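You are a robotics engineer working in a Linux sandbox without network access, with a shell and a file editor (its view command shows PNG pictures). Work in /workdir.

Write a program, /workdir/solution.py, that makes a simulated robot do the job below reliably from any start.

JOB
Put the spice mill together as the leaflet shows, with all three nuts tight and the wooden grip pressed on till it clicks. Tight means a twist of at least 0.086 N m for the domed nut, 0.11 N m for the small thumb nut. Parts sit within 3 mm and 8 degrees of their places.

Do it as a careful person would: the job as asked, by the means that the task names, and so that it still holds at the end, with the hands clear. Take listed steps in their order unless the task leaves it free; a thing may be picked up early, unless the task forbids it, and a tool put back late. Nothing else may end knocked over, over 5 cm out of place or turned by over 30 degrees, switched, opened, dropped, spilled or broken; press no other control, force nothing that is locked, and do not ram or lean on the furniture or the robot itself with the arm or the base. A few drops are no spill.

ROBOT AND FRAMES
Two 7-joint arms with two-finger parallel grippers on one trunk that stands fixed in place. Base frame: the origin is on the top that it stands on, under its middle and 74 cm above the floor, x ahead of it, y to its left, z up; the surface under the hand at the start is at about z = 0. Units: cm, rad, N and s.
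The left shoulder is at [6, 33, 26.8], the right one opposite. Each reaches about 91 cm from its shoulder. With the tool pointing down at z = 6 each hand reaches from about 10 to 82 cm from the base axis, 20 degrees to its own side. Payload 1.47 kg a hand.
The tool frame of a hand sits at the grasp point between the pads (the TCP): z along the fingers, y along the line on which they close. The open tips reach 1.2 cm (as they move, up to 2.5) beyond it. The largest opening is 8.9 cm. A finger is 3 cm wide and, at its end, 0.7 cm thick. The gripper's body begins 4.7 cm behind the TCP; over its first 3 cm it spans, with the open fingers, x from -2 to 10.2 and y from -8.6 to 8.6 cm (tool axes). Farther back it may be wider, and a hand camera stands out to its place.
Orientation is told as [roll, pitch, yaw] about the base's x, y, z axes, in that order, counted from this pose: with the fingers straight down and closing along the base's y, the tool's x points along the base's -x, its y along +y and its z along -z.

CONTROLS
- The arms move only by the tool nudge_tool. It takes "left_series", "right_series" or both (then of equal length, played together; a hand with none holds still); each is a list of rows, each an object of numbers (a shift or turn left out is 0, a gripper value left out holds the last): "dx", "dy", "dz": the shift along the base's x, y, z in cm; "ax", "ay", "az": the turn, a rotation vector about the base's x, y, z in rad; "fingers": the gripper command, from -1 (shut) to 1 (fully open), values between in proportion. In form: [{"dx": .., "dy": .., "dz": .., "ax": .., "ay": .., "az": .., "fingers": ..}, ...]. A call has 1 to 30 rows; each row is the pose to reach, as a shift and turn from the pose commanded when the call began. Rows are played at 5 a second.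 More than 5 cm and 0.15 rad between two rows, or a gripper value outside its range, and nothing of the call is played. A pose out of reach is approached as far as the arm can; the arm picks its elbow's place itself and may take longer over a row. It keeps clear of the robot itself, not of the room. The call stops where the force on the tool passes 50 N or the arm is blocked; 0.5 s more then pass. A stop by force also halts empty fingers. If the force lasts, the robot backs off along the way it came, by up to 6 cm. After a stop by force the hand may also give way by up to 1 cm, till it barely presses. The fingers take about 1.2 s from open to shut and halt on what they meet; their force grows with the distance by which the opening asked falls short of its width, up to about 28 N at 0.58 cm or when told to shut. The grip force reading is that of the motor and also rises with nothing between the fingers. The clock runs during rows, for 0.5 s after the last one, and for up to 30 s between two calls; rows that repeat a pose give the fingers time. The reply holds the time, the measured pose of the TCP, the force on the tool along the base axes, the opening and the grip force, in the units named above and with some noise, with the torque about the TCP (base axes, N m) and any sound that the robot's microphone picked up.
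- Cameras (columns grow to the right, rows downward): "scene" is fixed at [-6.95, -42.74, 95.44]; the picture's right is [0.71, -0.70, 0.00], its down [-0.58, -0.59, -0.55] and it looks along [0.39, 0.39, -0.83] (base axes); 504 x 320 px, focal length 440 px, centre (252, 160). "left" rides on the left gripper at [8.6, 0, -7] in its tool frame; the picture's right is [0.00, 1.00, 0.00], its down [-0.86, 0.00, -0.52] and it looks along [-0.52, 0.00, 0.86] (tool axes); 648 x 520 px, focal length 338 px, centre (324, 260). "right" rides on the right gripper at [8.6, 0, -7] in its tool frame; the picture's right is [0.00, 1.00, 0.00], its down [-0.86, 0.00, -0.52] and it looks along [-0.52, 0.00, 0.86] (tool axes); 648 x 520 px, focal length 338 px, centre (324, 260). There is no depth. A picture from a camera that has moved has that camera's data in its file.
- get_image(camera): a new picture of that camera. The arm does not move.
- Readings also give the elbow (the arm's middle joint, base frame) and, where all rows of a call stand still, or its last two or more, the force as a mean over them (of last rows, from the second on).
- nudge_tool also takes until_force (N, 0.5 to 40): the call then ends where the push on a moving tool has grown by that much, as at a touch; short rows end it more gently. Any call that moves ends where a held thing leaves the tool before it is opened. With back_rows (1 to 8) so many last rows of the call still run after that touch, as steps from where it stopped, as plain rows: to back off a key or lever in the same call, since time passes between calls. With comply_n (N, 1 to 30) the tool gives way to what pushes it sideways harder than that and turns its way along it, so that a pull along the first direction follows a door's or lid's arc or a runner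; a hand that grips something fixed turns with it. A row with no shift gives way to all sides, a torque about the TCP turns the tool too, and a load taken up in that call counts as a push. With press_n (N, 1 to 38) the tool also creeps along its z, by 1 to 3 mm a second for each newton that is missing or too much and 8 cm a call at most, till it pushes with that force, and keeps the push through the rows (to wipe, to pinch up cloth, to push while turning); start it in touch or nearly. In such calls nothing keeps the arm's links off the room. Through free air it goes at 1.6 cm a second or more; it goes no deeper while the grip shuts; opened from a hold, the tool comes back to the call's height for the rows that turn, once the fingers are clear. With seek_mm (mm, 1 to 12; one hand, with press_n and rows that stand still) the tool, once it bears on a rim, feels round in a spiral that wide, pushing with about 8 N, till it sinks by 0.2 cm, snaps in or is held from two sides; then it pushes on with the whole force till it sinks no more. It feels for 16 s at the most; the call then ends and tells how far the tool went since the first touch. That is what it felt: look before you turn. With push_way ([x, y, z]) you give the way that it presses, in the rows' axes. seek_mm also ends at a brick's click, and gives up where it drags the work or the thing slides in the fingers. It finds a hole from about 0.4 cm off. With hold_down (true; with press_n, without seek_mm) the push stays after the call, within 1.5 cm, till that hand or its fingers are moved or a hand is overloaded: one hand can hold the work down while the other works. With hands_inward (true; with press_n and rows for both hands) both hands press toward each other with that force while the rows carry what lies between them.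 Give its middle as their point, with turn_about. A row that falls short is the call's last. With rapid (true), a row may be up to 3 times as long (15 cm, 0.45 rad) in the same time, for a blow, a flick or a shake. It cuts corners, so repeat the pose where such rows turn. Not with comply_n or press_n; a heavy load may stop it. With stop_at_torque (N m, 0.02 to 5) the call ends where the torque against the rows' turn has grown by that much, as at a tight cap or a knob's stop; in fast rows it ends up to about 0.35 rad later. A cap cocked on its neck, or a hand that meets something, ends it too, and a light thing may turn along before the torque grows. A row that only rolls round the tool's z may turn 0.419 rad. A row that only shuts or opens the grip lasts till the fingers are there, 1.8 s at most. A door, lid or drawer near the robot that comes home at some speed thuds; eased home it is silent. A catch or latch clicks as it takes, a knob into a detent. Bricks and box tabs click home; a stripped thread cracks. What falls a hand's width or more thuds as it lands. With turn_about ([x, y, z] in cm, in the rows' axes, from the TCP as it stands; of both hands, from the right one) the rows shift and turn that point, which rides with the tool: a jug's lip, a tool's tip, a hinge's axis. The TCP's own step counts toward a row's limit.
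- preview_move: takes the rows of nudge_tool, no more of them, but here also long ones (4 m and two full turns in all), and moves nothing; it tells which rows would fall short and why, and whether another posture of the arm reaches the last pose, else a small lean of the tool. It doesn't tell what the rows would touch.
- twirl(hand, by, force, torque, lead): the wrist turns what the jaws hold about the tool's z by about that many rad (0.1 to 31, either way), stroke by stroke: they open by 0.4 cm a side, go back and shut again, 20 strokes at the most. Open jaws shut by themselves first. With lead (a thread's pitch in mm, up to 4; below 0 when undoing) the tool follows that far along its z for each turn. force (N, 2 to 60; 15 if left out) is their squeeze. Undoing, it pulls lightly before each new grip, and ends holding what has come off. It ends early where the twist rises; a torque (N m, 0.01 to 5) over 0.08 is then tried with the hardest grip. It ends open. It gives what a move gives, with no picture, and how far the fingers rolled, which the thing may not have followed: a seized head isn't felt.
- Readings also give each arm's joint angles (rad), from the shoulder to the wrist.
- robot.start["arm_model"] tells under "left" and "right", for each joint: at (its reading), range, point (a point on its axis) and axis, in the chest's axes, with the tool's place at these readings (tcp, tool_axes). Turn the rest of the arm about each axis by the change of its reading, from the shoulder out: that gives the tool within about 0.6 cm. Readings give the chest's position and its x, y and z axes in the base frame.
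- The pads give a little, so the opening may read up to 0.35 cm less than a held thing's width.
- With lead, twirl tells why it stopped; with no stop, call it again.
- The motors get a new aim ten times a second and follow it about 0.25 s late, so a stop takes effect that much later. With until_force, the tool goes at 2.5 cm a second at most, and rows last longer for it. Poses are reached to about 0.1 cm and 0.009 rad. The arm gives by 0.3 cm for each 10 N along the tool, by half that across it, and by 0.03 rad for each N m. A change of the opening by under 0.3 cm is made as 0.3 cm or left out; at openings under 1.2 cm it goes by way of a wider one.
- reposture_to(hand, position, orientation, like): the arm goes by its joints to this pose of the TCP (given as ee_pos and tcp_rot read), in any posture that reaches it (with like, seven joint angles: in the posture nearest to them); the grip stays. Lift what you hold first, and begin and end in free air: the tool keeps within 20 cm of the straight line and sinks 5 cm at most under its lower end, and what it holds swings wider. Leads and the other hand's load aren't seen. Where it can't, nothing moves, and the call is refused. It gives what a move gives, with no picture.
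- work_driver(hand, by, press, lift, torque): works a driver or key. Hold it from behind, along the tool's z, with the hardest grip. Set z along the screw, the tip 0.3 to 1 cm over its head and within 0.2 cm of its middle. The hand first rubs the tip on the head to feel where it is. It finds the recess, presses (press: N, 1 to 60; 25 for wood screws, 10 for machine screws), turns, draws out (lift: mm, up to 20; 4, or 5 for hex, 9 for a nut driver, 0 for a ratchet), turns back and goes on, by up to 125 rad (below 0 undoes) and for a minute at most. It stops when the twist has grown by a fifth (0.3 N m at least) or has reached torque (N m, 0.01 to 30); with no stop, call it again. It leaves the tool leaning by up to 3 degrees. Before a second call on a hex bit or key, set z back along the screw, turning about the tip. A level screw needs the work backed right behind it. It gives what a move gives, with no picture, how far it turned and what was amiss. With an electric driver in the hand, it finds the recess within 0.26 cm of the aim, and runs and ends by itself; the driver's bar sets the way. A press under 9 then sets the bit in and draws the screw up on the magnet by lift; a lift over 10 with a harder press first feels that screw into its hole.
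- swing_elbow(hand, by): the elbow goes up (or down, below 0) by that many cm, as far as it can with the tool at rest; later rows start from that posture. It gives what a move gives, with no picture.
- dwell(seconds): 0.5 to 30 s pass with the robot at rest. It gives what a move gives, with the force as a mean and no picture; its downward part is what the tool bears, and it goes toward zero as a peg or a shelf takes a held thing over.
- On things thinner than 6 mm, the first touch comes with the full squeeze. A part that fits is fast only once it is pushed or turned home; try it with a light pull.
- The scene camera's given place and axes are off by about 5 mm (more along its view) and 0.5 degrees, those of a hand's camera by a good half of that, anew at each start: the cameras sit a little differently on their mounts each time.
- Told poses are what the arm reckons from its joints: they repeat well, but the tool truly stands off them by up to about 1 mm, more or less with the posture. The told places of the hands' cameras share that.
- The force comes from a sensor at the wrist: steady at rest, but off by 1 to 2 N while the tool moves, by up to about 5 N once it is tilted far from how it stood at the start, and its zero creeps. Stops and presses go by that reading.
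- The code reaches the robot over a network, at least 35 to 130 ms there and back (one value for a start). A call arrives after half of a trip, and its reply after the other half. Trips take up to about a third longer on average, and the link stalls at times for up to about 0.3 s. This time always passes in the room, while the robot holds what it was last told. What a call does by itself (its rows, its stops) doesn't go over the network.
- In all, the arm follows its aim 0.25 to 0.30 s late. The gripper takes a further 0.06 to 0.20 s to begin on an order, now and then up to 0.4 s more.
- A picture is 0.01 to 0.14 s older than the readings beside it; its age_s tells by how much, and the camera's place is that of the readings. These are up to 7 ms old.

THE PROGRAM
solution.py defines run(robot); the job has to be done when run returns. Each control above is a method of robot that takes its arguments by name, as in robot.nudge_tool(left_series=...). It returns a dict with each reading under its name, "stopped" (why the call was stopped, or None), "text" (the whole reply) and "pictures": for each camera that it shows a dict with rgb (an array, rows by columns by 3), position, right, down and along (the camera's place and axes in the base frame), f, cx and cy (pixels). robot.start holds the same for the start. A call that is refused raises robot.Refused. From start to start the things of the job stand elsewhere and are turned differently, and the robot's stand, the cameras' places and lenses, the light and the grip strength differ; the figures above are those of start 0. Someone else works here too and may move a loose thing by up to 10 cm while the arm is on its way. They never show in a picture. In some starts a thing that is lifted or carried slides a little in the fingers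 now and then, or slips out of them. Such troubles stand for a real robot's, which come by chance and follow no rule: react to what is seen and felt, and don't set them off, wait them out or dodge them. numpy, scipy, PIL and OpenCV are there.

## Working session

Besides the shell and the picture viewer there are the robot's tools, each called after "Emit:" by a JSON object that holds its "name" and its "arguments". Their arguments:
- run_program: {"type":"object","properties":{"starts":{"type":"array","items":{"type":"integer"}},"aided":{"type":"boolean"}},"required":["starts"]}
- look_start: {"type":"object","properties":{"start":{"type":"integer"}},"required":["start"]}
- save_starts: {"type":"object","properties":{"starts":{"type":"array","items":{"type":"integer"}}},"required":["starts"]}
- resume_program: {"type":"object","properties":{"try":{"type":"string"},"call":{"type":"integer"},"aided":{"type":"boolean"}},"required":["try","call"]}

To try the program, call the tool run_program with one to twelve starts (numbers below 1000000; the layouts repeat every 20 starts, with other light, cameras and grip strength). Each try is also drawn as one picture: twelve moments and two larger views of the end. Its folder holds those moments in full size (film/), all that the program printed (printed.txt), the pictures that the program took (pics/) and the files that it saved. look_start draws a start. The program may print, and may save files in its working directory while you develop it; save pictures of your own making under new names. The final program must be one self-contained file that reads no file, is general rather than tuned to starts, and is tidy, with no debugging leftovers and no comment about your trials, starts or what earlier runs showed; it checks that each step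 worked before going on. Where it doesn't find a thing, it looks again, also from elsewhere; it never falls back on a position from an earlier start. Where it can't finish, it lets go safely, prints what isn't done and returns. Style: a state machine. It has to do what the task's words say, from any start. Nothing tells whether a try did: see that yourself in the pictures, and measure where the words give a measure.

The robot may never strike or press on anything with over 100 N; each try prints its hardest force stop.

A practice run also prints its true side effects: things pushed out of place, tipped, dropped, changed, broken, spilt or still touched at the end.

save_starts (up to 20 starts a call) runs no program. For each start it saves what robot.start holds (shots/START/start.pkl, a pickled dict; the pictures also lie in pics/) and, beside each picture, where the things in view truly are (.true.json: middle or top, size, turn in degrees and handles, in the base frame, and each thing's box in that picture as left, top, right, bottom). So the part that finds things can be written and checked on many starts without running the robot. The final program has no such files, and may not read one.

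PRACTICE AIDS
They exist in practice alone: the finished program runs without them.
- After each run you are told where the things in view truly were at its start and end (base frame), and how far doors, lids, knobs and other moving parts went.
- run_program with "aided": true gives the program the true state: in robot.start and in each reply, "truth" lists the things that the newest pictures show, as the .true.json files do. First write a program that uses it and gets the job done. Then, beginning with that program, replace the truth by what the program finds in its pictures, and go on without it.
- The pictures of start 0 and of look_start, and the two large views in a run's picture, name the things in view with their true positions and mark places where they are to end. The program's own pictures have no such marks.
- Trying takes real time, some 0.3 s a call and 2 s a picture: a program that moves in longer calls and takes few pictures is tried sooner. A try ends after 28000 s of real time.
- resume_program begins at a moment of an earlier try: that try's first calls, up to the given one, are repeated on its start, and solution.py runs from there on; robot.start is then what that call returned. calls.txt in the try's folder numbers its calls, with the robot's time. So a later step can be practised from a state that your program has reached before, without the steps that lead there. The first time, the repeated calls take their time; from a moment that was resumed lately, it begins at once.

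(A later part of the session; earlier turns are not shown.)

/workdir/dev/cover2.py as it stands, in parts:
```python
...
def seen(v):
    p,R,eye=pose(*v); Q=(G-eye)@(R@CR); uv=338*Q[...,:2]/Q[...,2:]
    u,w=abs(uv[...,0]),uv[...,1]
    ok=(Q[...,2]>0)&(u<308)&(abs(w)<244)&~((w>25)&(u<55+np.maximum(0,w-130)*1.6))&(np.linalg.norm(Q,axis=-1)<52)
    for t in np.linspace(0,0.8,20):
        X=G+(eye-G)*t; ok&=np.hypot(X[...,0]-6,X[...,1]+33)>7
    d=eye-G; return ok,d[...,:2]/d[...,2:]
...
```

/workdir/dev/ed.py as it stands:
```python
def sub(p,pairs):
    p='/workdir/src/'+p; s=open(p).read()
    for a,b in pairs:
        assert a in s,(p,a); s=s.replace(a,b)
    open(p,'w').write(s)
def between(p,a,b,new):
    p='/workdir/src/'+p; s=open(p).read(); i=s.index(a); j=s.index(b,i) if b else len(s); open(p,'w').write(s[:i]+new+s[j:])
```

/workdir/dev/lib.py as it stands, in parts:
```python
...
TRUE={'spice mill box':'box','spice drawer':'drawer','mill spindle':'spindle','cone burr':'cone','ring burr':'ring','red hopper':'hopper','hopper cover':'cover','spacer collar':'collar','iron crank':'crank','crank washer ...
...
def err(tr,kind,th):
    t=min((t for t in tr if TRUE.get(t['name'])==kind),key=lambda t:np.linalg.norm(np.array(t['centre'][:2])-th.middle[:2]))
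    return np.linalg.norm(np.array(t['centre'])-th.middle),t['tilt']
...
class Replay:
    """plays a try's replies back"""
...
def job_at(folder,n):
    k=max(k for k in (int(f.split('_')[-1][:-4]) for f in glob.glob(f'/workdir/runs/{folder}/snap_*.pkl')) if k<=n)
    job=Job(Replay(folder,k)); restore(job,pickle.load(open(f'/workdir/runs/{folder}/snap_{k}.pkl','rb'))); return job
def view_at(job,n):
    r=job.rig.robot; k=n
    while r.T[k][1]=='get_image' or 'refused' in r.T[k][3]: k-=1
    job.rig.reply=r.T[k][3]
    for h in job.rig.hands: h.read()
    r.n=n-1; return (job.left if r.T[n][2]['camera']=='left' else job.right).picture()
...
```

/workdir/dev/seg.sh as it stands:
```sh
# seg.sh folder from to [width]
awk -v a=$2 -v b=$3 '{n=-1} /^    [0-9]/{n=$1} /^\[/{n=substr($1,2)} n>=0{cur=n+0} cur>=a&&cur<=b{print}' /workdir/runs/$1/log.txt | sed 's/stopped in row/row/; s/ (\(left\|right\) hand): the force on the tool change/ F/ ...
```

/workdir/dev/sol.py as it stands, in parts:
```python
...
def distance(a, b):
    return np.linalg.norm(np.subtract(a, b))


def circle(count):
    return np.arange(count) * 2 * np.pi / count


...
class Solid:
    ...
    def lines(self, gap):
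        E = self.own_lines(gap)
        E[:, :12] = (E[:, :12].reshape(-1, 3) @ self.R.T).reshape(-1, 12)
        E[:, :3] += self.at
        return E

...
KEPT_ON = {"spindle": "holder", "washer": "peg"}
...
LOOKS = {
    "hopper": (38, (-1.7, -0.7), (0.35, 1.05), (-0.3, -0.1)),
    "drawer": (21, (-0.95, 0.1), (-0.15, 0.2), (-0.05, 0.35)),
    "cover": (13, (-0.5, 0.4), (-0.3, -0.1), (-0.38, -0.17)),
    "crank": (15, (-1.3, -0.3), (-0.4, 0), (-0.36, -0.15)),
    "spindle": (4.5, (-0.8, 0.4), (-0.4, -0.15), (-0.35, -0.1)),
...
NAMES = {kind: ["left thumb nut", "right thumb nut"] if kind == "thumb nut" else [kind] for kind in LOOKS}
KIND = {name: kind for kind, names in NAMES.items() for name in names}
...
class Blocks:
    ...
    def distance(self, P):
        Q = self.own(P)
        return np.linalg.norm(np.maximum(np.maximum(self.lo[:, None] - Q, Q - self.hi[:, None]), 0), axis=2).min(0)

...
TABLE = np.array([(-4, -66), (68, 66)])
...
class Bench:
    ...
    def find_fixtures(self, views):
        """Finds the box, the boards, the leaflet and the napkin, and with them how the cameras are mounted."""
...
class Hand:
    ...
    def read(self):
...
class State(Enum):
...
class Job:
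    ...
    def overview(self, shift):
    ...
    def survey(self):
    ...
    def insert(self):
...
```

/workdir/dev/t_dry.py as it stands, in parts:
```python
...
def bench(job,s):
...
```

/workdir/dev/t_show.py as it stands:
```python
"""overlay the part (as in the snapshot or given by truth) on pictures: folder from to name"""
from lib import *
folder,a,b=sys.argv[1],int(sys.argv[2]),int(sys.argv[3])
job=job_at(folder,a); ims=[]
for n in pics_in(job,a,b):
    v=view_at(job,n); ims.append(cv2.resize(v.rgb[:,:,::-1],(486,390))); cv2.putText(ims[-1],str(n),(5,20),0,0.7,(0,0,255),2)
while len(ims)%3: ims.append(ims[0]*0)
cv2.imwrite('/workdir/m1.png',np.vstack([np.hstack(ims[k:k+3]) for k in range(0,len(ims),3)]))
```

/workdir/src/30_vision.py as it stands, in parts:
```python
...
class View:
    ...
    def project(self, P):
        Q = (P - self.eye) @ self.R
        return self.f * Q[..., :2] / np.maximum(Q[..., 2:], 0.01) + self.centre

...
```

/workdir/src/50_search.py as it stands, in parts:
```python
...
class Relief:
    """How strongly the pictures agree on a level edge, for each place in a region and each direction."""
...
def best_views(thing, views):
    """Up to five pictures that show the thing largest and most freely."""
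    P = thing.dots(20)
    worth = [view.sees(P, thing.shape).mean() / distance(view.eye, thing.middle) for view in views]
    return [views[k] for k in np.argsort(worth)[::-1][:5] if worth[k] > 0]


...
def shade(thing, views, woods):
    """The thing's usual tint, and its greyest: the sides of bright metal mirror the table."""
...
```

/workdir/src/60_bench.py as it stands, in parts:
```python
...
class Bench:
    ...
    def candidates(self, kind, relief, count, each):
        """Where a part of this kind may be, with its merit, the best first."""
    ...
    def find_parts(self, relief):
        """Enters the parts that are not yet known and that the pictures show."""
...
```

```bash
cd /workdir; cat src/60_bench.py; cat src/40_body.py
```

```text
# ---------------------------------------------------------------- what stands where

TABLE = np.array([(-4, -66), (68, 66)])


class Ground:
    """The height of whatever stands within some radius of each place."""
    CORNER, SIZE = np.array([-15, -85]), np.array([100, 170])

    def __init__(self, things):
        self.points, self.maps = np.vstack([np.zeros((1, 3)), *(thing.skin for thing in things)]), {}

    def cells(self, P, cell):
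        return tuple((np.clip(P[:, :2] - self.CORNER, 0, self.SIZE) / cell + 0.5).astype(int).T)

    def height(self, P, radius):
        cell = max(0.1, radius / 5)
        if radius not in self.maps:
            grid = np.zeros((self.SIZE / cell).astype(int) + 2, np.float32)
            np.maximum.at(grid, self.cells(self.points, cell), self.points[:, 2].astype(np.float32))
            span = 2 * round(radius / cell) + 1
            self.maps[radius] = cv2.dilate(grid, cv2.getStructuringElement(cv2.MORPH_ELLIPSE, (span, span)))
        return self.maps[radius][self.cells(P, cell)]

    def gap(self, P, radius):
        return (P[:, 2] - self.height(P, radius)).min()

    def stand(self, thing, flip=0.0):
        """The thing stood on its foot, or with a flip on its head, at the place where it is."""
        R = about_z(heading(thing.R @ about_y(flip))) @ about_y(flip)
        level = resting(thing.shape, R, 0).moved([*thing.middle[:2], 0])
        return level.moved(np.median(self.height(level.dots(100), 0.2)) * UP)


@lru_cache(2)
def ground_of(*things):
    return Ground(things)


class Bench:
    def __init__(self):
        self.things, self.boards, self.fitted, self.woods, self.mistaken = {}, [], [], {}, []
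        self.leniency = 1.0

    @property
    def box(self):
        return self.things["box"]

    @property
    def middle(self):
        return np.mean([board.t for board in self.boards], 0)

    def ground(self, without=None):
        return ground_of(*self.boards, *(thing for name, thing in self.things.items() if name != without))

    def move_box(self, box):
        for name in self.fitted:
            self.things[name] = self.things[name].within(self.box.R, self.box.t).placed(box.R, box.t)
        self.things["box"] = box

    def find_fixtures(self, views):
        """Finds the box, the boards, the leaflet and the napkin, and with them how the cameras are mounted."""
        self.woods = {side: wood_colour([view for view in views if view.side == side]) for side in ("left", "right")}
        relief = Relief(views, *TABLE, 0.4)
        (box,), = relief.peaks(poses_of("box"), 1, 1)
        boards = [board for board, in relief.peaks(poses_of("board"), 40, 1, [box]) if shade(board, views, self.woods)[0][2] < -0.2]
        boards = boards[:1] + [board for board in boards if distance(board.t, boards[0].t) > 22][:1]
        if len(boards) < 2:
            return False
        box, *self.boards = adjust([box, *boards], [LEVEL] * 3, views, (8, 6, 4, 3, 2, 1.5), UNKNOWN_MOUNT)
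        leaflets = [refine(leaflet, views, tie=LEVEL) for leaflet, in relief.peaks(poses_of("leaflet"), 8, 1, [box, *self.boards])]
        self.things["box"] = self.front_forward(box, views)
        self.things["leaflet"] = max(leaflets, key=lambda sheet: support(sheet, views)[0] - 2 * shade(sheet, views, self.woods)[0][2])
        self.find_fittings(views)
        self.find_napkin(views)
        return support(box, views)[0] > 0.4

    def front_forward(self, box, views):
        """The box with the side that bears the yellow label as its front."""
        def label(box):
            P = box.at([(-6.05, y, z) for y in np.linspace(-2, 2, 9) for z in (5.7, 6.0, 6.3)])
            facing = [view for view in views if unit(view.eye - P[0]) @ box.R[:, 0] < -0.17]
            seen = [tint(view.colours(P, box.shape), self.woods[view.side]) for view in facing]
            seen = [np.percentile(tints[:, 0] + tints[:, 2], 70) for tints in seen if len(tints) > 15]
            return np.median(seen) if seen else -0.6

        return max(box, box.moved(R=about_z(np.pi)), key=label)

    def find_fittings(self, views):
        def choices(board, fittings):
            for R in (board.R, board.R @ about_z(np.pi)):
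                things = {name: Thing(SHAPES[name], R, board.t + R @ place) for name, place in fittings.items()}
                yield sum(support(thing, views)[1] for thing in things.values()), things

        ways = [[max(choices(*pair), key=lambda choice: choice[0]) for pair in zip(boards, FITTINGS)]
                for boards in (self.boards, self.boards[::-1])]
        for _, things in max(ways, key=lambda way: way[0][0] + way[1][0]):
            self.things.update(things)

    def find_napkin(self, views):
        x, y = np.meshgrid(*(np.arange(*ends) for ends in TABLE.T), indexing="ij")
        P, votes = np.c_[x.ravel(), y.ravel(), np.ones(x.size)], np.zeros(x.size)
        for view in views:
            tints = tint(view.colours(P), self.woods[view.side])
            votes[view.sees(P)] += np.where(tints[:, 2] > 0.4, 1, -0.5)
        _, labels, stats, _ = cv2.connectedComponentsWithStats((votes > 0).reshape(x.shape).astype(np.uint8))
        for k in np.flatnonzero(stats[1:, cv2.CC_STAT_AREA] > 30) + 1:
            middle, size, angle = cv2.minAreaRect(P[labels.ravel() == k, :2].astype(np.float32))
            block = Block(both(size[0] / 2 + 1), both(size[1] / 2 + 1), (0, 7.5))
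            self.things[f"napkin {k}"] = Thing(Shape([block], gap=5), about_z(np.radians(angle)), [*middle, 0])

    def off_colour(self, kind, thing, views):
        lo, hi = np.array(LOOKS[kind][1:]).T
        usual, greyest = shade(thing, views, self.woods)
        return ((np.maximum(np.maximum(lo - usual, greyest - hi), 0) / (0.4, 0.15, 0.15)) ** 2).sum() / self.leniency

    def merit(self, kind, thing, views, ground):
        """About 1 for a part that is really there: by its edges, its colour and how it rests."""
        P = thing.dots(300)
        gaps = P[:, 2] - ground.height(P, 0.2)
        unsteady = max(gaps.min() - 0.3, 0) + (0 if kind in KEPT_ON else 2 * np.mean(gaps < -0.35))
        return support(thing, views)[1] / LOOKS[kind][0] - min(self.off_colour(kind, thing, views), 2) - unsteady

    def candidates(self, kind, relief, count, each):
        """Where a part of this kind may be, with its merit, the best first."""
        ground, found, keeper = self.ground(), [], self.things.get(KEPT_ON.get(kind))
        if keeper:
            thing = refine(Thing(SHAPES[kind], keeper.R, keeper.t), relief.views, (3, 2, 1.5), STANDING)
            merit = self.merit(kind, thing, relief.views, ground)
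            if merit > 0.45:
                return [(merit, thing)]
        taken = [thing for name, thing in self.things.items() if name not in ("rails", "peg")]
        taken += [thing for thing in self.mistaken if thing.shape is SHAPES[kind]]
        places = relief.peaks(poses_of(kind), count, each, taken)
        if self.fitted and relief.covers(self.box.t):
            top = Relief(relief.views, self.box.t[:2] - 10, self.box.t[:2] + 10, 0.2)
            places += top.peaks(poses_of(kind, (BOX_TOP, BOX_TOP + 0.7)), 3, each)
        for poses in places:
            views = best_views(poses[0], relief.views)
            if views and self.off_colour(kind, poses[0], views) < 2:
                things = [refine(pose, views, (4, 3, 2)) for pose in poses] + [refine(ground.stand(poses[0]), views, tie=LEVEL)]
                found += [(self.merit(kind, thing, views, ground), thing) for thing in things]
        return sorted(found, key=lambda pair: -pair[0])

    def find_parts(self, relief):
        """Enters the parts that are not yet known and that the pictures show."""
        for kind, names in NAMES.items():
            missing = [name for name in names if name not in self.things]
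            found = self.candidates(kind, relief, int(4 + 60 / LOOKS[kind][0]), 4) if missing else []
            for name in missing:
                if found and found[0][0] > 0.25:
                    self.things[name] = found[0][1]
                    found = [pair for pair in found if distance(pair[1].middle, self.things[name].middle) > 1.8]

    def find_parts_anew(self, relief):
        loose = {name: self.things.pop(name) for name in KIND if name in self.things and name not in self.fitted}
        self.find_parts(relief)
        self.things.update({name: thing for name, thing in loose.items() if name not in self.things})

    def measure_all(self, views):
        """Measures the box, the boards and the cameras' mounts once more, now along with the parts that are well seen."""
        parts = [self.things[name] for name in KIND if name in self.things and support(self.things[name], views)[0] > 0.5]
        fixtures = [self.box, *self.boards]
        fitted = adjust(fixtures + parts, [LEVEL] * 3 + [FREE] * len(parts), views, (4, 3, 2, 2, 1.5, 1.5) * 3, UNKNOWN_MOUNT)
        self.things["box"], *self.boards = fitted[:3]
        self.find_fittings(views)

    def locate(self, name, views):
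        """Measures a part in close pictures of the place where it is thought to be, or forgets it."""
        kind, guess = KIND[name], self.things.pop(name)
        ground, reach = self.ground(), guess.shape.radius + 4

        def merit(thing):
            return self.merit(kind, thing, views, ground)

        def levelled(thing):
            stood = ground.stand(thing, np.pi * (thing.R[2, 2] < 0))
            return best_of([refine(stood, views, (span, 3, 2, 1.5), LEVEL) for span in (3, 5, 8)], views)

        found = self.candidates(kind, Relief(views, guess.middle[:2] - reach, guess.middle[:2] + reach, 0.15), 3, 5)
        thing = max([refine(guess, views), levelled(guess), *(thing for _, thing in found)], key=merit)
        for angle in (0.3, 0.12):
            turns = [*leanings((0, 1), (angle, 4)), turn(np.pi * thing.R[:, 0])]
            thing = max((refine(thing.moved(R=R), views) for R in turns), key=merit)
        if kind in SAME_WAY_UP and thing.R[2, 2] < 0:
            thing = thing.moved(R=turn(np.pi * thing.R[:, 0]))
        level = levelled(thing)
        if merit(level) > merit(thing) - 0.08 * abs(merit(thing)) - 0.1 * (angle_between(level.R, thing.R) < 0.07):
            thing = level
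        if merit(thing) < 0.3 or support(thing, views)[0] < 0.38:
            self.mistaken.append(guess)
            return False
        if kind == "drawer":
            thing = max(thing, thing.moved(1.8 * thing.R[:, 0], turn(np.pi * thing.R[:, 2])), key=lambda way: self.knob(way, views))
        if kind in ROUND:
            thing = Thing(thing.shape, about_z(np.arctan2(thing.R[1, 2], thing.R[0, 2])) @ about_y(tilt(thing.R)), thing.t)
        self.things[name] = keyed(kind, thing, views) if kind in KEYS else thing
        return True

    def knob(self, drawer, views):
        """How well the pictures show a knob where the drawer has it in this pose."""
        self.things["drawer"] = drawer
        return support(Thing(KNOB, drawer.R, drawer.t), views)[1]

    def confirm(self, name, view, earlier):
        """Whether a part is still where it was measured; the new picture then goes into the measure."""
        thing = self.things[name]
        tie = STANDING if tilt(thing.R) > 0.01 else SHIFT_ONLY
        seen = best_of([refine(thing, [view], (span, 4, 3, 2, 1.5), tie) for span in (4, 8, 12)], [view])
        if distance(seen.t, thing.t) > 0.5 or support(seen, [view])[0] < 0.4:
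            return False
        self.things[name] = refine(seen, [view, *earlier], (4, 3, 2, 1.5), tie)
        return True

    def measure_mill(self, views, things=(), ties=()):
        """Measures the box with the spindle and the crank, which have some play on it, along with other things."""
        self.move_box(refine(self.box, views, (5, 3, 2), LEVEL))
        parts, plays = {}, []
        if "spindle" in self.fitted:
            parts["spindle"] = self.leaning_spindle(views)
            plays.append(HELD_SPINDLE if "hopper" in self.fitted else LOOSE_SPINDLE)
        if "crank" in self.fitted:
            parts["crank"] = self.swung(self.things["crank"], views)
            plays.append(SWINGING)
        tie = jointed(self.box, list(parts.values()), plays)
        box, *rest = adjust([self.box, *parts.values(), *things], [tie, *ties], views, (3, 2, 2, 1.5, 1.5, 1.5), KNOWN_MOUNT)
        self.move_box(box)
        self.things.update(zip(parts, rest))
        return rest[len(parts):]

    def in_play(self, part, views, play):
        return refine(part, views, (3, 2, 1.5), jointed(self.box, [part], [play])[6:, 6:])

    def leaning_spindle(self, views):
        """The spindle stands on the box's axis, unless the pictures clearly show it leaning in its bore."""
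        upright = Thing(SHAPES["spindle"], about_z(heading(self.things["spindle"].R)), self.box.t + SPINDLE_FOOT * UP)
        if "hopper" in self.fitted:
            return upright
        straight, *leaning = (self.in_play(Thing(upright.shape, R @ upright.R, upright.t), views, LOOSE_SPINDLE)
                              for R in leanings((0, 1), (0.035, 6)))
        best = best_of(leaning, views)
        return best if support(best, views)[0] > support(straight, views)[0] + 0.15 else upright

    def swung(self, crank, views):
        """The crank as it has swung round the spindle and drooped."""
        def best_among(swings):
            ways = [Thing(crank.shape, about_z(heading(crank.R) + swing) @ about_y(droop), self.box.t + CRANK_FOOT * UP)
                    for swing, droop in product(swings, (0, 0.04, 0.08, 0.12))]
            ways.sort(key=lambda way: -support(way, views)[1])
            return best_of([self.in_play(way, views, SWINGING) for way in ways[:8]], views)

        near = best_among(np.arange(-4, 5) * 0.04)
        far = near if support(near, views)[0] > 0.5 else best_among(circle(120))
        return far if support(far, views)[0] > 0.55 else near

    def follow_box(self, views):
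        """Measures the box anew and tells how far it has moved."""
        old = self.things.pop("box")
        box = best_of([refine(old.moved(R=about_z(a)), views, (8, 5, 3, 2, 1.5), LEVEL) for a in (0, *both(0.12))], views)
        if support(box, views)[0] < 0.45:
            places = Relief(views, old.t[:2] - 25, old.t[:2] + 25, 0.4).peaks(poses_of("box"), 3, 2)
            box = best_of([box, *(refine(pose, views, (8, 5, 3, 2, 1.5), LEVEL) for poses in places for pose in poses)], views)
            if box.R[:, 0] @ old.R[:, 0] < 0:
                box = box.moved(R=about_z(np.pi))
        self.things["box"] = old
        self.move_box(box)
        return distance(box.t, old.t) + 9 * angle_between(box.R, old.R)


# ---------------------------------------------------------------- the robot's own body

DOWN = np.diag([-1.0, 1.0, -1.0])
CAMERA_AT = np.array([8.6, 0, -7.0])
SIGHT = 0.42  # a hand's camera sees freely past the fingers at this angle to them
WIDEST = 8.9


def tool_axes(yaw, lean=0.0):
    """Fingers down; a positive lean lifts the camera's side of the hand."""
    return about_z(yaw) @ about_y(lean) @ DOWN


def from_angles(angles):
    return about_z(angles[2]) @ about_y(angles[1]) @ turn([angles[0], 0, 0]) @ DOWN


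def to_angles(R):
    M = R @ DOWN
    return [np.arctan2(M[2, 1], M[2, 2]), np.arcsin(np.clip(-M[2, 0], -1, 1)), heading(M)]


def camera_pose(target, span, bearing, slant, upright):
    """The tool's pose for looking at a point from this bearing, with the camera over or under the fingers."""
    R = tool_axes(bearing, SIGHT + slant) if upright else tool_axes(bearing + np.pi, SIGHT - slant)
    return target - R @ (CAMERA_AT + span * np.array([-np.sin(SIGHT), 0, np.cos(SIGHT)])), R


def tip_reach(width):
    """How far the fingertips stand beyond the TCP at this opening."""
    return np.sqrt(30.25 - (width / 2 - 0.9) ** 2) - 2.99


def finger_blocks(width):
    tip, blocks = tip_reach(width), []
    for s in both(1):
        inner = s * width / 2
        blocks += [Block(both(1.5), (inner, inner + s * 0.7), (tip - 4.2, tip)),
                   Block(both(0.8), (inner + s * 0.3, inner + s * 1.35), (tip - 4.2, tip - 0.85)),
                   Block(both(0.9), (inner + s * 0.2, inner + s * 1.9), (tip - 5.2, tip - 3.3))]
    return blocks


def palm_blocks(width):
    tip = tip_reach(width)
    blocks = [Block((-2.1, 2.4), both(5.3), (-9, -4.7)), Block(both(4.4), both(4.6), (-20, -9)),
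              Block((-6, -3), both(1.8), (-12, -8)), Block((2, 9.5), both(2.2), (-13.5, -8)),
              Block((7, 10.5), both(2.4), (-10.5, -6.3))]
    for s in both(1):
        blocks += [Block(both(0.8), (0, s * 4.3), (-2.2, 0), at=(0, s * (width / 2 + 1.7), tip - 4.2), R=turn([-s * 0.6, 0, 0])),
                   Block(both(0.8), (0, s * min(width / 2 + 5.3, 8.7)), (-9, tip - 6.6))]
    return blocks


@lru_cache(None)
def finger_dots(width):
    return np.vstack([block.lines(0.45)[:, :3] for block in finger_blocks(width)])


@lru_cache(None)
def palm_dots(width):
    return np.vstack([block.lines(1.2)[:, :3] for block in palm_blocks(width)] + [palm_blocks(width)[0].skin(1.2)])


def link_block(a, b, radius):
    return Block(both(radius), both(radius), (-radius / 2, np.linalg.norm(b - a) + radius / 2), at=a, R=swing(UP, unit(b - a)))


class Blocks:
    """Many blocks at once, placed by R and t."""

    def __init__(self, blocks, R=np.eye(3), t=np.zeros(3), margin=0.0):
        self.R = R @ np.array([b.R for b in blocks])
        self.at = np.array([b.at for b in blocks]) @ R.T + t
        self.lo, self.hi = np.array([b.lo for b in blocks]) - margin, np.array([b.hi for b in blocks]) + margin

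    def own(self, P):
        return (P[None] - self.at[:, None]) @ self.R

    def distance(self, P):
        Q = self.own(P)
        return np.linalg.norm(np.maximum(np.maximum(self.lo[:, None] - Q, Q - self.hi[:, None]), 0), axis=2).min(0)

    def hides(self, P, eye):
        Q = self.own(P)
        enter, leave = crossing(Q, self.own(eye[None]) - Q, self.lo[:, None], self.hi[:, None])
        return (np.maximum(enter, 0) < np.minimum(leave, 1)).any(0)


CAMERA_STAND = Block((-8, 9), both(6), (0, 90))


class Chain:
    """An arm's joints."""

    def __init__(self, start, side):
        model, chest = start["arm_model"][side], np.array(start["chest position"])
        self.rest, self.limits = np.array(model["at"]), np.array(model["range"])
        self.points, self.axes = np.array(model["point"]) + chest, unit(model["axis"])
        self.tcp, self.tool = np.array(model["tcp"]) + chest, np.array(model["tool_axes"]).T
        self.sense = np.sign(self.axes[0, 2])
        self.cross = np.cross(np.eye(3), self.axes[:, None])
        self.cross2 = self.cross @ self.cross

    def forward(self, q):
        """The tool's place and axes, and each joint's place and axis."""
        angle = (q - self.rest)[:, None, None]
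        steps = np.eye(3) + np.sin(angle) * self.cross + (1 - np.cos(angle)) * self.cross2
        R, t, points, axes = np.eye(3), np.zeros(3), np.empty((7, 3)), np.empty((7, 3))
        for i in range(7):
            points[i], axes[i] = R @ self.points[i] + t, R @ self.axes[i]
            R = R @ steps[i]
            t = points[i] - R @ self.points[i]
        return R @ self.tcp + t, R @ self.tool, points, axes

    def inverse(self, p, R, q, margin=0.08):
        lo, hi = self.limits[:, 0] + margin, self.limits[:, 1] - margin
        for _ in range(40):
            tcp, tool, points, axes = self.forward(q)
            error = np.r_[(p - tcp) / 30, turn_vector(R @ tool.T)]
            if np.abs(error).max() < 2e-3:
                return q
            J = np.r_[np.cross(axes, tcp - points).T / 30, axes.T]
            for _ in range(2):
                step = J.T @ np.linalg.solve(J @ J.T + 1e-4 * np.eye(6), error)
                blocked = ((q <= lo) & (step < 0)) | ((q >= hi) & (step > 0))
                if not blocked.any():
                    break
                J[:, blocked] = 0
            q = np.clip(q + step * min(1, 0.5 / (np.abs(step).max() + 1e-9)), lo, hi)
        return None

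    def postures(self, p, R):
        """Joint angles for a pose, with the elbow high and with it to either side."""
        wrist = p - 22 * R[:, 2] - self.points[0]
        for sway in (0, -0.6, 0.6):
            q = np.array([self.sense * np.arctan2(wrist[1], wrist[0]) - 0.8 * sway, -0.4, sway, 2.3, 0, 1.0, 0])
            _, tool, _, axes = self.forward(q)
            q[6] = np.clip(turn_vector(swing(R[:, 2], tool[:, 2]) @ R @ tool.T) @ axes[6], -2.9, 2.9)
            q = self.inverse(p, R, q)
            if q is not None and q[1] > -1.4 and abs(q[2]) < 1.4 and abs(q[4]) < 1.7 and q[5] > 0.3:
                yield q

    @staticmethod
    def strain(q):
        limits = 2 * max(0, abs(q[6]) - 2.55) + max(0, 0.5 - q[5]) + 2 * max(0, q[3] - 2.7) + max(0, 1.6 - q[3])
        return (0.3 + 4 * max(0, q[3] - 2.9)) * abs(q[2]) + 0.15 * abs(q[4]) + limits

    def link_blocks(self, q):
        """The column, the upper arm, the forearm and the wrist."""
        tcp, tool, points, _ = self.forward(q)
        return [link_block(points[0] * [1, 1, 0], points[0], 4.5), link_block(points[1], points[3], 6.5),
                link_block(points[3], points[4], 6), link_block(points[4], tcp - 19 * tool[:, 2], 5)]
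```

```bash
cd /workdir/dev; export OMP_NUM_THREADS=1 OPENBLAS_NUM_THREADS=1; cat t_survey.py; python t_show.py 032_start108 453 467 2>&1 | tail -3; bash seg.sh 032_start108 432 441 150
```

```text
from lib import *
def folder_of(s): return [f.split('/')[-1] for f in glob.glob(f'/workdir/runs/02[23]_start{s}')][0]
def truth_of(r):
    truth=[]
    for e in r.T.values():
        for t in e[3].get('truth') or []:
            if not any(o['name']==t['name'] and np.allclose(o['centre'],t['centre'],atol=0.3) for o in truth): truth.append(t)
    return truth
if __name__=='__main__':
  for s in map(int,sys.argv[1:]):
    r=Replay(folder_of(s),0); r.start=r.T[0][3]; job=Job(r); job.visits[State.SURVEY]=1; t0=time.time(); st=job.survey(); tr=truth_of(r); out=[]
    pickle.dump(snapshot(job),open(f'/tmp/survey{s}.pkl','wb'))
    for n,k in KIND.items():
        if n not in job.things: out.append(n+' MISSING'); continue
        e,tt=err(tr,k,job.things[n]); out+=[f'{n} ERR{e:.1f}']*bool(e>.7)
    print(s,st.name,round(time.time()-t0),'box',round(err(tr,'box',job.bench.box)[0],2),[(h.mount*[1,1,1,100,100,100]).round(2).tolist() for h in job.rig.hands],out,flush=True)
432 l 13  p 19.10,-3.81,8.03 r -0.00,0.00,-2.15 w 0.53 F -0.9,0.3,0.0 Tz 0.010
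433 l 2  p 19.10,-3.81,8.02 r -0.00,0.00,-2.15 w 3.93 F -1.0,0.2,0.2 Tz 0.010
435 l 3  p 18.93,-3.96,8.03 r -0.00,0.00,-2.14 w 3.93 F -1.2,0.3,0.4 Tz 0.010
436 l 19 uf=4 p 18.97,-3.89,3.46 r -0.00,0.00,-2.14 w 3.93 F -0.8,0.5,0.2 Tz 0.010
437 l 2  p 18.99,-3.88,3.47 r 0.00,-0.00,-2.14 w 2.15 F -0.9,-0.2,1.0 Tz 0.010
438 l 11 uf=12 p 18.97,-3.92,6.97 r -0.00,-0.00,-2.14 w 2.15 F -1.3,0.5,-0.3 Tz 0.010
  => CARRY cpu 0.2 right thumb nut at [18.95 -3.94  4.5 ] tilt 0 yaw 118 | err [-0.05 -0.04  3.5 ] tilt 0 yaw 77
[438 833s] CARRY right thumb nut
439 l 13  p 18.98,-3.81,21.73 r 0.00,-0.00,-2.14 w 0.00 F -1.1,0.2,0.5 Tz 0.000 STOP row 7 (left hand): the held thing left the tool;  HEARD thud
  => TROUBLE the right thumb nut slipped out cpu 0.0 right thumb nut at [18.96 -3.84 19.26] tilt 0 yaw 118 | err [-0.04  0.06 18.26] tilt 0 yaw 77
[439 834s] RECOVER right thumb nut
440 l 2  p 18.99,-3.83,21.69 r -0.00,-0.00,-2.14 w 0.79 F -0.8,0.3,0.4 Tz 0.000
441 l 11 uf=8 p 18.99,-3.81,26.72 r 0.00,-0.00,-2.14 w 0.79 F -0.9,0.4,0.3 Tz 0.000
  => FIND cpu 0.0 right thumb nut at [18.96 -3.84 19.26] tilt 0 yaw 118 | err [-0.04  0.06 18.26] tilt 0 yaw 77
[441 838s] FIND right thumb nut
```

View /workdir/m1.png

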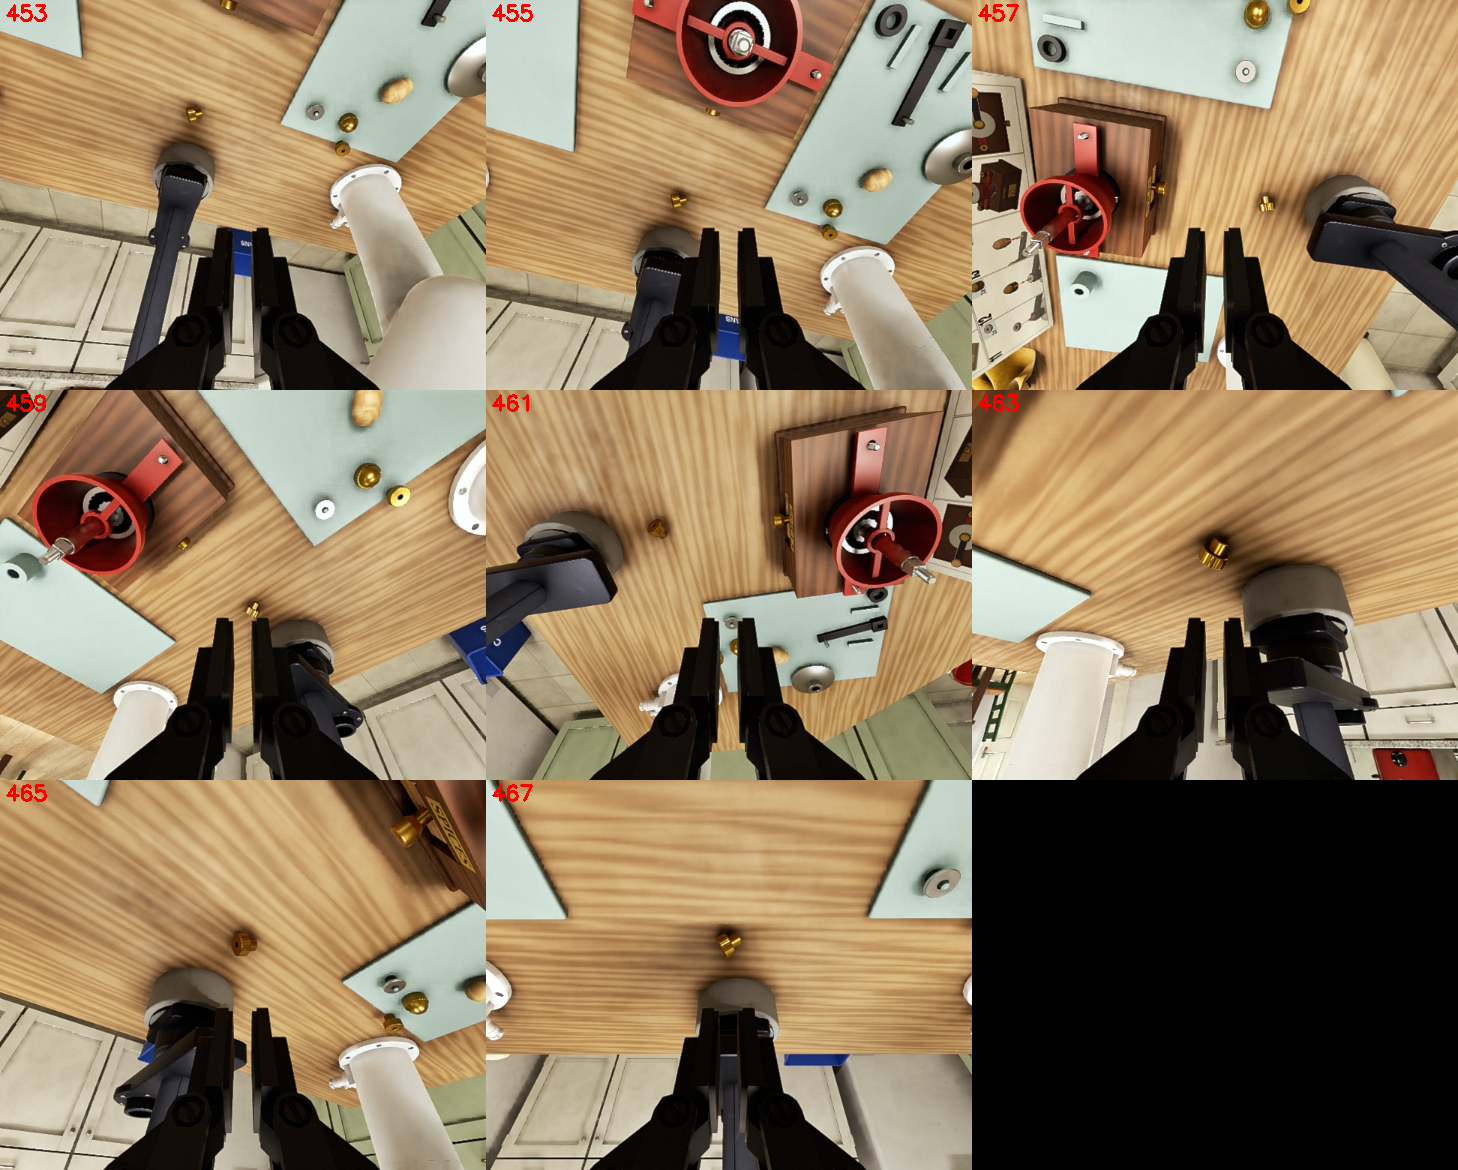

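```bash
cd /workdir/dev; export OMP_NUM_THREADS=1 OPENBLAS_NUM_THREADS=1; cat > t_stand.py <<'E'
from lib import *
folder='032_start108'; job=job_at(folder,453); ims=[]
B=eval(sys.argv[1])
for n in (453,457,459,461,463,465):
    v=view_at(job,n); im=v.rgb[:,:,::-1].copy(); im=np.clip(255*(im/255.)**0.6,0,255).astype(np.uint8)
    for b,c in zip(B,[(0,255,0),(0,0,255),(255,0,0),(255,255,0)]):
        P=b.lines(0.3)[:,:3]; P=P[(P-v.eye)@v.axes[2]>1] if hasattr(v,'axes') else P
        for u in v.project(P): 
            if np.abs(u).max()<3000: cv2.circle(im,tuple(np.round(u).astype(int)),1,c,-1)
    c=v.project(np.array([[3,0,6.]]))[0]; x0=int(np.clip(c[0]-170,0,648-340)); y0=int(np.clip(c[1]-150,0,520-300))
    ims.append(cv2.resize(im[y0:y0+300,x0:x0+340],(510,450)))
cv2.imwrite('/workdir/m1.png',np.vstack([np.hstack(ims[:3]),np.hstack(ims[3:])]))
E
python t_stand.py "[Block((-1.7,5.7),both(3.7),(0,3.5)),Block((-6,5.7),both(3),(9,11))]" 2>&1 | tail -3; sed -n 1,75p ../src/30_vision.py
```

```text
# ---------------------------------------------------------------- pictures and fits

class View:
    """One picture with its camera, and the robot's body and the known things that may be in the way."""

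    def __init__(self, picture, side, mount, body, things):
        self.side, self.rgb, self.body, self.things = side, picture["rgb"], body, things
        self.told = np.array(picture["position"], float), np.array([picture[k] for k in ("right", "down", "along")], float).T
        self.f, self.centre = picture["f"], np.array([picture["cx"], picture["cy"]]) - 0.5
        self.tone = cv2.GaussianBlur(np.sqrt(self.rgb.astype(np.float32) + 6), (0, 0), 0.7)
        self.set_mount(mount)

    def set_mount(self, mount):
        eye, R = self.told
        self.mount, self.eye, self.R = mount, eye + R @ mount[:3], R @ turn(mount[3:])

    def project(self, P):
        Q = (P - self.eye) @ self.R
        return self.f * Q[..., :2] / np.maximum(Q[..., 2:], 0.01) + self.centre

    def rays(self, uv):
        flat = (uv - self.centre) / self.f
        return np.concatenate([flat, np.ones(flat.shape[:-1] + (1,))], -1) @ self.R.T

    def sees(self, P, shape=None):
        seen = (np.abs(self.project(P) - self.centre) < self.centre - 4).all(1)
        seen[seen] = in_sight(P[seen], self.eye, self.body, self.things, shape)
        return seen

    def colours(self, P, shape=None):
        """Logarithms of red, green and blue at those of the points that are in sight."""
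        P = P[self.sees(P, shape)]
        return np.log(sample(self.rgb, self.project(P)[None])[0] + 8.0) if len(P) else np.zeros((0, 3))

    @cached_property
    def edgels(self):
        """The picture's edge pixels: their rays, the directions of the edges on a level plane, their strengths."""
        gx, gy = (cv2.Sobel(self.tone, cv2.CV_32F, *d, scale=0.125) for d in ((1, 0), (0, 1)))
        v, u = np.nonzero(cv2.Canny((200 * gx).astype(np.int16), (200 * gy).astype(np.int16), 25, 25, L2gradient=True))
        gx, gy = gx[v, u], gy[v, u]
        across = 0.5 * np.arctan2(2 * (gx * gy).sum(1), (gx ** 2 - gy ** 2).sum(1))
        power = (gx ** 2 + gy ** 2).sum(1)
        return np.c_[u, v], np.c_[-np.sin(across), np.cos(across)], power / (power + 0.6)


def in_sight(P, eye, body, things, shape):
    """Which points, lying on the given shape, are hidden neither by the robot nor by other things."""
    seen = np.ones(len(P), bool)
    for screen in [*body, *(thing for thing in things.values() if thing.shape is not shape)]:
        if seen.any():
            seen[seen] = ~screen.hides(P[seen], eye)
    return seen


def sample(image, uv):
    uv = uv.astype(np.float32)
    return cv2.remap(image, uv[..., 0], uv[..., 1], cv2.INTER_LINEAR, borderMode=cv2.BORDER_REPLICATE)


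def edges_seen(thing, view):
    """The thing's edges that a picture shows, in its own frame, with their lengths as seen."""
    eye = thing.own(view.eye)
    P, along, out, length, contour = thing.shape.edges(eye)
    seen = np.sqrt(np.maximum(1 - (along * unit(P - eye)).sum(1) ** 2, 0))
    keep = (seen > 0.25) & view.sees(thing.at(P + 0.05 * out), thing.shape)
    return P[keep], along[keep], out[keep], (length * seen)[keep], contour[keep]


def outline(thing, view, edges=None):
    """The thing's edges in a picture: points, pixels, outward normals, lengths as seen, and which are contours."""
    P, along, out, length, contour = edges or edges_seen(thing, view)
    P, along, out = thing.at(P), along @ thing.R.T, out @ thing.R.T
    uv = view.project(P)
    normal = unit((view.project(P + 0.01 * along) - uv)[:, ::-1] * [1, -1])
    normal *= np.where(((view.project(P + 0.01 * out) - uv) * normal).sum(1) < 0, -1, 1)[:, None]
```

View /workdir/m1.png

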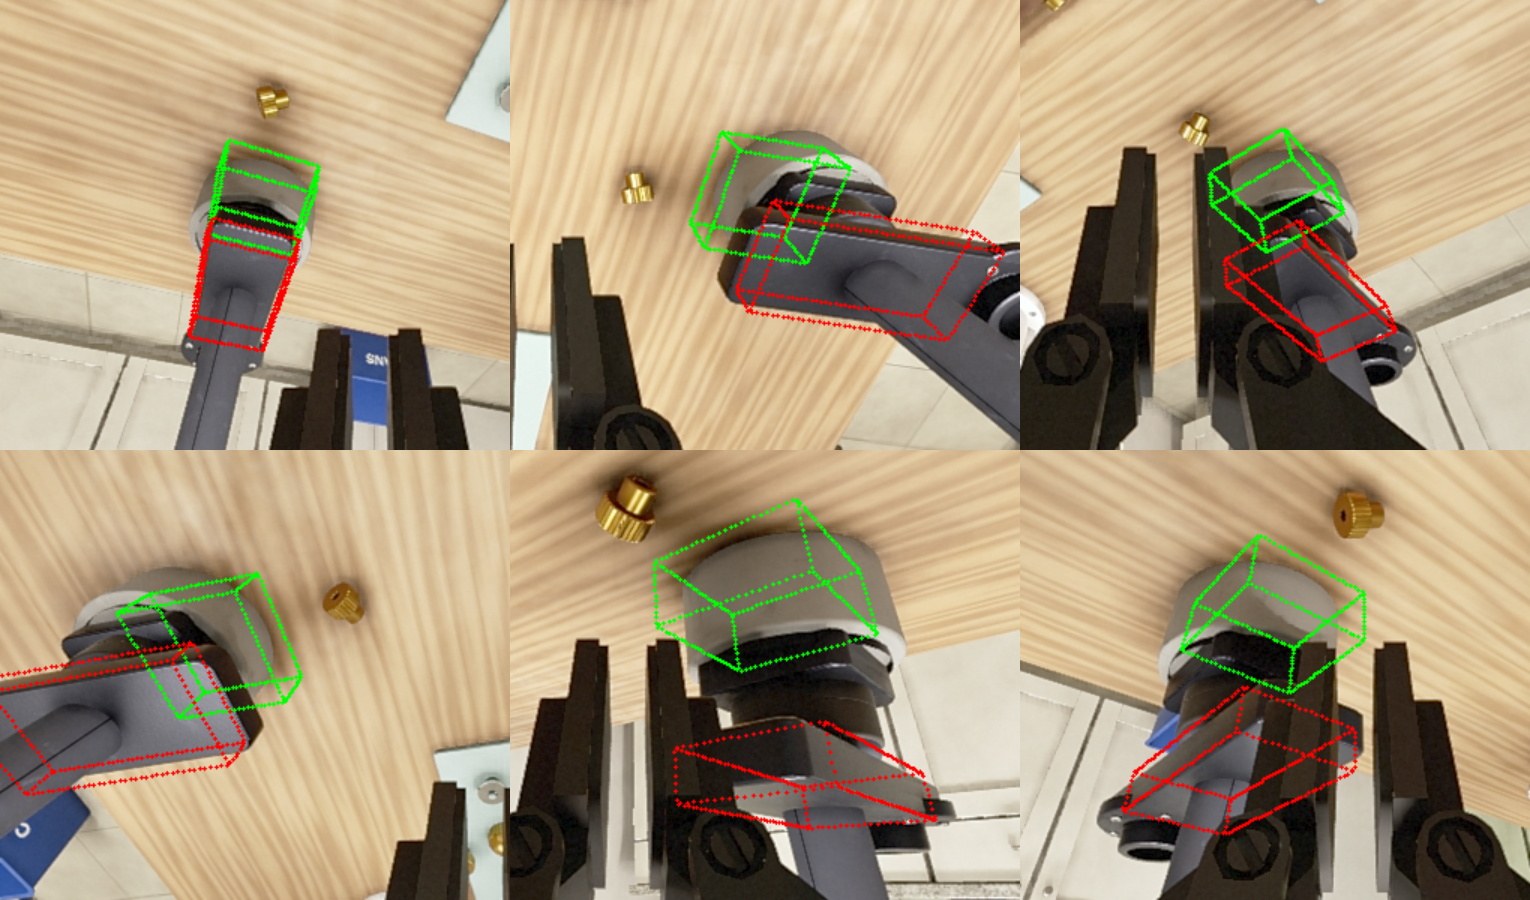

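```bash
cd /workdir; export OMP_NUM_THREADS=1 OPENBLAS_NUM_THREADS=1; python - <<'E'
import sys; sys.path.insert(0,'dev')
from ed import *
between('60_bench.py','    def find_parts(self, relief):','    def find_parts_anew','''    def find_parts(self, relief):
        """Enters the parts that are not yet known and that the pictures show, those that are plainly seen first."""
        for least, (kind, names) in product((0.65, 0.25), NAMES.items()):
            missing = [name for name in names if name not in self.things]
            found = self.candidates(kind, relief, int(4 + 60 / LOOKS[kind][0]), 4) if missing else []
            for name in missing:
                if found and found[0][0] > least:
                    self.things[name] = found[0][1]
                    found = [pair for pair in found if distance(pair[1].middle, self.things[name].middle) > 1.8]

''')
E
cat > dev/t_survey.py <<'E'
from lib import *
def truth_of(r):
    truth=[]
    for e in list(r.T.values())[:45]:
        for t in e[3].get('truth') or []:
            if not any(o['name']==t['name'] and np.allclose(o['centre'],t['centre'],atol=0.3) for o in truth): truth.append(t)
    return truth
if __name__=='__main__':
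  for folder in sys.argv[1:]:
    r=Replay(folder,0); r.start=r.T[0][3]; job=Job(r); job.visits[State.SURVEY]=1; t0=time.time(); merits={}
    orig=job.bench.candidates
    def cand(kind,*a):
        f=orig(kind,*a); merits.setdefault(kind,[]).append(round(float(f[0][0]),2) if f else None); return f
    job.bench.candidates=cand
    try: st=job.survey()
    except EOFError as e: print(folder,e); continue
    tr=truth_of(r); out=[]
    for n,k in KIND.items():
        if n not in job.things: out.append(n+' MISSING'); continue
        e,tt=err(tr,k,job.things[n]); out+=[f'{n} ERR{e:.1f}']*bool(e>.7)
    print(folder,round(time.time()-t0),out,{k:v for k,v in merits.items() if len(v)>1},flush=True)
E
cd dev; (python t_survey.py 032_start114 032_start100 032_start102 032_start104 032_start105 032_start106 > /tmp/s1.txt 2>&1 &) ; python t_survey.py 032_start107 032_start108 032_start109 032_start112 032_start115 032_start119 > /tmp/s2.txt 2>&1; sleep 20; tail -n 8 /tmp/s1.txt /tmp/s2.txt | cut -c1-250; for s in 100 102 104 105 106 107 108 109 112 115 119; do python - <<E
import re
t=open('/workdir/runs/032_start$s/log.txt').read().split('\n')[30:48]
o=[]
for l in t:
    if 'unknown' in l: o.append(l.strip())
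    m=re.match(r'     (.*) at .*err \[(.*)\]',l)
    if m and max(abs(float(x)) for x in m[2].split())>0.7: o.append(m[1]+' '+m[2])
print($s,o)
E
done
```

```text
==> /tmp/s1.txt <==
032_start114 28 ['drawer ERR3.5', 'collar ERR10.1', 'domed nut MISSING'] {'domed nut': [0.47, -0.13]}
032_start100 25 [] {}
032_start102 31 [] {}
032_start104 29 ['drawer ERR3.3'] {'grip': [0.62, 0.62]}
032_start105 34 [] {'thumb nut': [1.2, 0.64]}
032_start106 27 [] {}

==> /tmp/s2.txt <==
032_start107 28 ['crank ERR1.5'] {}
032_start108 24 ['drawer ERR3.5'] {}
032_start109 31 [] {}
032_start112 27 [] {'spindle': [0.63, 0.63]}
032_start115 28 [] {}
032_start119 28 [] {}
100 []
102 []
104 []
105 []
106 []
107 ['crank -0.    0.06 -1.51']
108 []
109 []
112 []
115 []
119 []
```

```bash
cd /workdir; export OMP_NUM_THREADS=1 OPENBLAS_NUM_THREADS=1; grep -n "def shade" -A22 src/50_search.py src/30_vision.py | cut -d- -f2- | cut -c1-170; cat > dev/t_conf.py <<'E'
from lib import *
from t_survey import truth_of
for folder in sys.argv[1:]:
    r=Replay(folder,0); r.start=r.T[0][3]; job=Job(r); job.visits[State.SURVEY]=1; b=job.bench
    views=job.overview(0); b.find_fixtures(views); relief=Relief(views,*TABLE,0.25); tr=truth_of(r)
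    for kind in LOOKS:
        found=b.candidates(kind,relief,int(4+60/LOOKS[kind][0]),4); seen=[]; out=[]
        for m,t in found:
            if m>0.2 and all(distance(t.middle,s)>1.8 for s in seen):
                seen.append(t.middle); tt=min(tr,key=lambda o:distance(o['centre'],t.middle)); d=distance(tt['centre'],t.middle)
                u,g=shade(t,best_views(t,views),b.woods)
                out.append(f"{TRUE.get(tt['name']) if d<2 else '?'} {m:.2f} {u} {g}")
        if LOOKS[kind][0]<12: print(folder,kind,'|',' | '.join(out[:4]))
        if LOOKS[kind][0]>=9 or kind in KEPT_ON:
            b.things[kind]=found[0][1]
E
cd dev; python t_conf.py 032_start114 2>&1 | tail -12 | cut -c1-260
```

```text
src/50_search.py:152:def shade(thing, views, woods):
153-    """The thing's usual tint, and its greyest: the sides of bright metal mirror the table."""
154-    P = thing.dots(150)
155-    seen = [tint(view.colours(P[~thing.hides(P, view.eye)], thing.shape), woods[view.side]) for view in views]
156-    seen = [np.percentile(tints, [50, 10], 0) for tints in seen if len(tints) > 5]
157-    usual, least = np.median(seen, 0) if seen else np.full((2, 3), 9.0)
158-    return usual, np.r_[usual[0], least[1:]]
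159-
160-
161-def wood_colour(views):
162-    P = np.stack(np.meshgrid(np.linspace(5, 50, 30), np.linspace(-55, 55, 60), [0]), -1).reshape(-1, 3)
163-    colours = np.vstack([view.colours(P) for view in views])
164-    warmth = colours[:, 0] - colours[:, 2]
165-    low, high = np.percentile(warmth, [50, 85])
166-    return np.median(colours[(warmth > low) & (warmth < high)], 0)
167-
168-
169-def keyed(kind, thing, views):
170-    """The part turned about its axis to where the pictures show its tabs or its square."""
171-    key, period = KEYS[kind]
172-    angles = np.arange(-0.5, 0.5, 0.05 / period) * period
173-    seen = best_of([Thing(key, thing.R @ about_z(a), thing.t) for a in angles], views)
174-    return Thing(thing.shape, seen.R, thing.t)
032_start114 spindle | spindle 0.90 [-0.01 -0.38 -0.26] [-0.01 -0.42 -0.32]
032_start114 washer | washer 1.04 [ 0.39 -0.26 -0.37] [ 0.39 -0.3  -0.39]
032_start114 ring | ring 1.31 [-0.2  -0.37 -0.27] [-0.2  -0.42 -0.33]
032_start114 cone | cone 1.30 [-0.23 -0.36 -0.31] [-0.23 -0.41 -0.37] | domed nut 0.52 [-0.13 -0.19 -0.06] [-0.13 -0.34 -0.33] | ? 0.23 [-0.15 -0.02 -0.02] [-0.15 -0.21 -0.27] | ? 0.23 [-0.13 -0.1  -0.17] [-0.13 -0.21 -0.28]
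032_start114 collar | domed nut 0.85 [-0.53 -0.05  0.33] [-0.53 -0.28 -0.24] | collar 0.84 [-1.44 -0.1  -0.22] [-1.44 -0.34 -0.33] | thumb nut 0.24 [-0.38  0.09  0.08] [-0.38 -0.03 -0.01]
032_start114 domed nut | domed nut 1.20 [-0.56 -0.06  0.35] [-0.56 -0.25 -0.23] | thumb nut 0.47 [-0.42  0.1   0.41] [-0.42  0.05  0.03] | thumb nut 0.45 [-0.38  0.08  0.12] [-0.38 -0.02 -0.02]
032_start114 thumb nut | thumb nut 1.18 [-0.72  0.17  0.48] [-0.72  0.02  0.08] | domed nut 1.03 [-0.56  0.    0.58] [-0.56 -0.17 -0.02] | thumb nut 1.02 [-0.6   0.12  0.61] [-0.6   0.07  0.28] | ? 0.35 [-0.14 -0.01 -0.01] [-0.14 -0.22 -0.27]
032_start114 grip | grip 1.01 [ 0.04 -0.01  0.08] [ 0.04 -0.13 -0.03] | domed nut 0.84 [-0.43 -0.12  0.05] [-0.43 -0.32 -0.35] | ? 0.30 [-0.16 -0.05 -0.08] [-0.16 -0.24 -0.28] | thumb nut 0.29 [-0.21  0.03  0.1 ] [-0.21 -0.12 -0.02]
```

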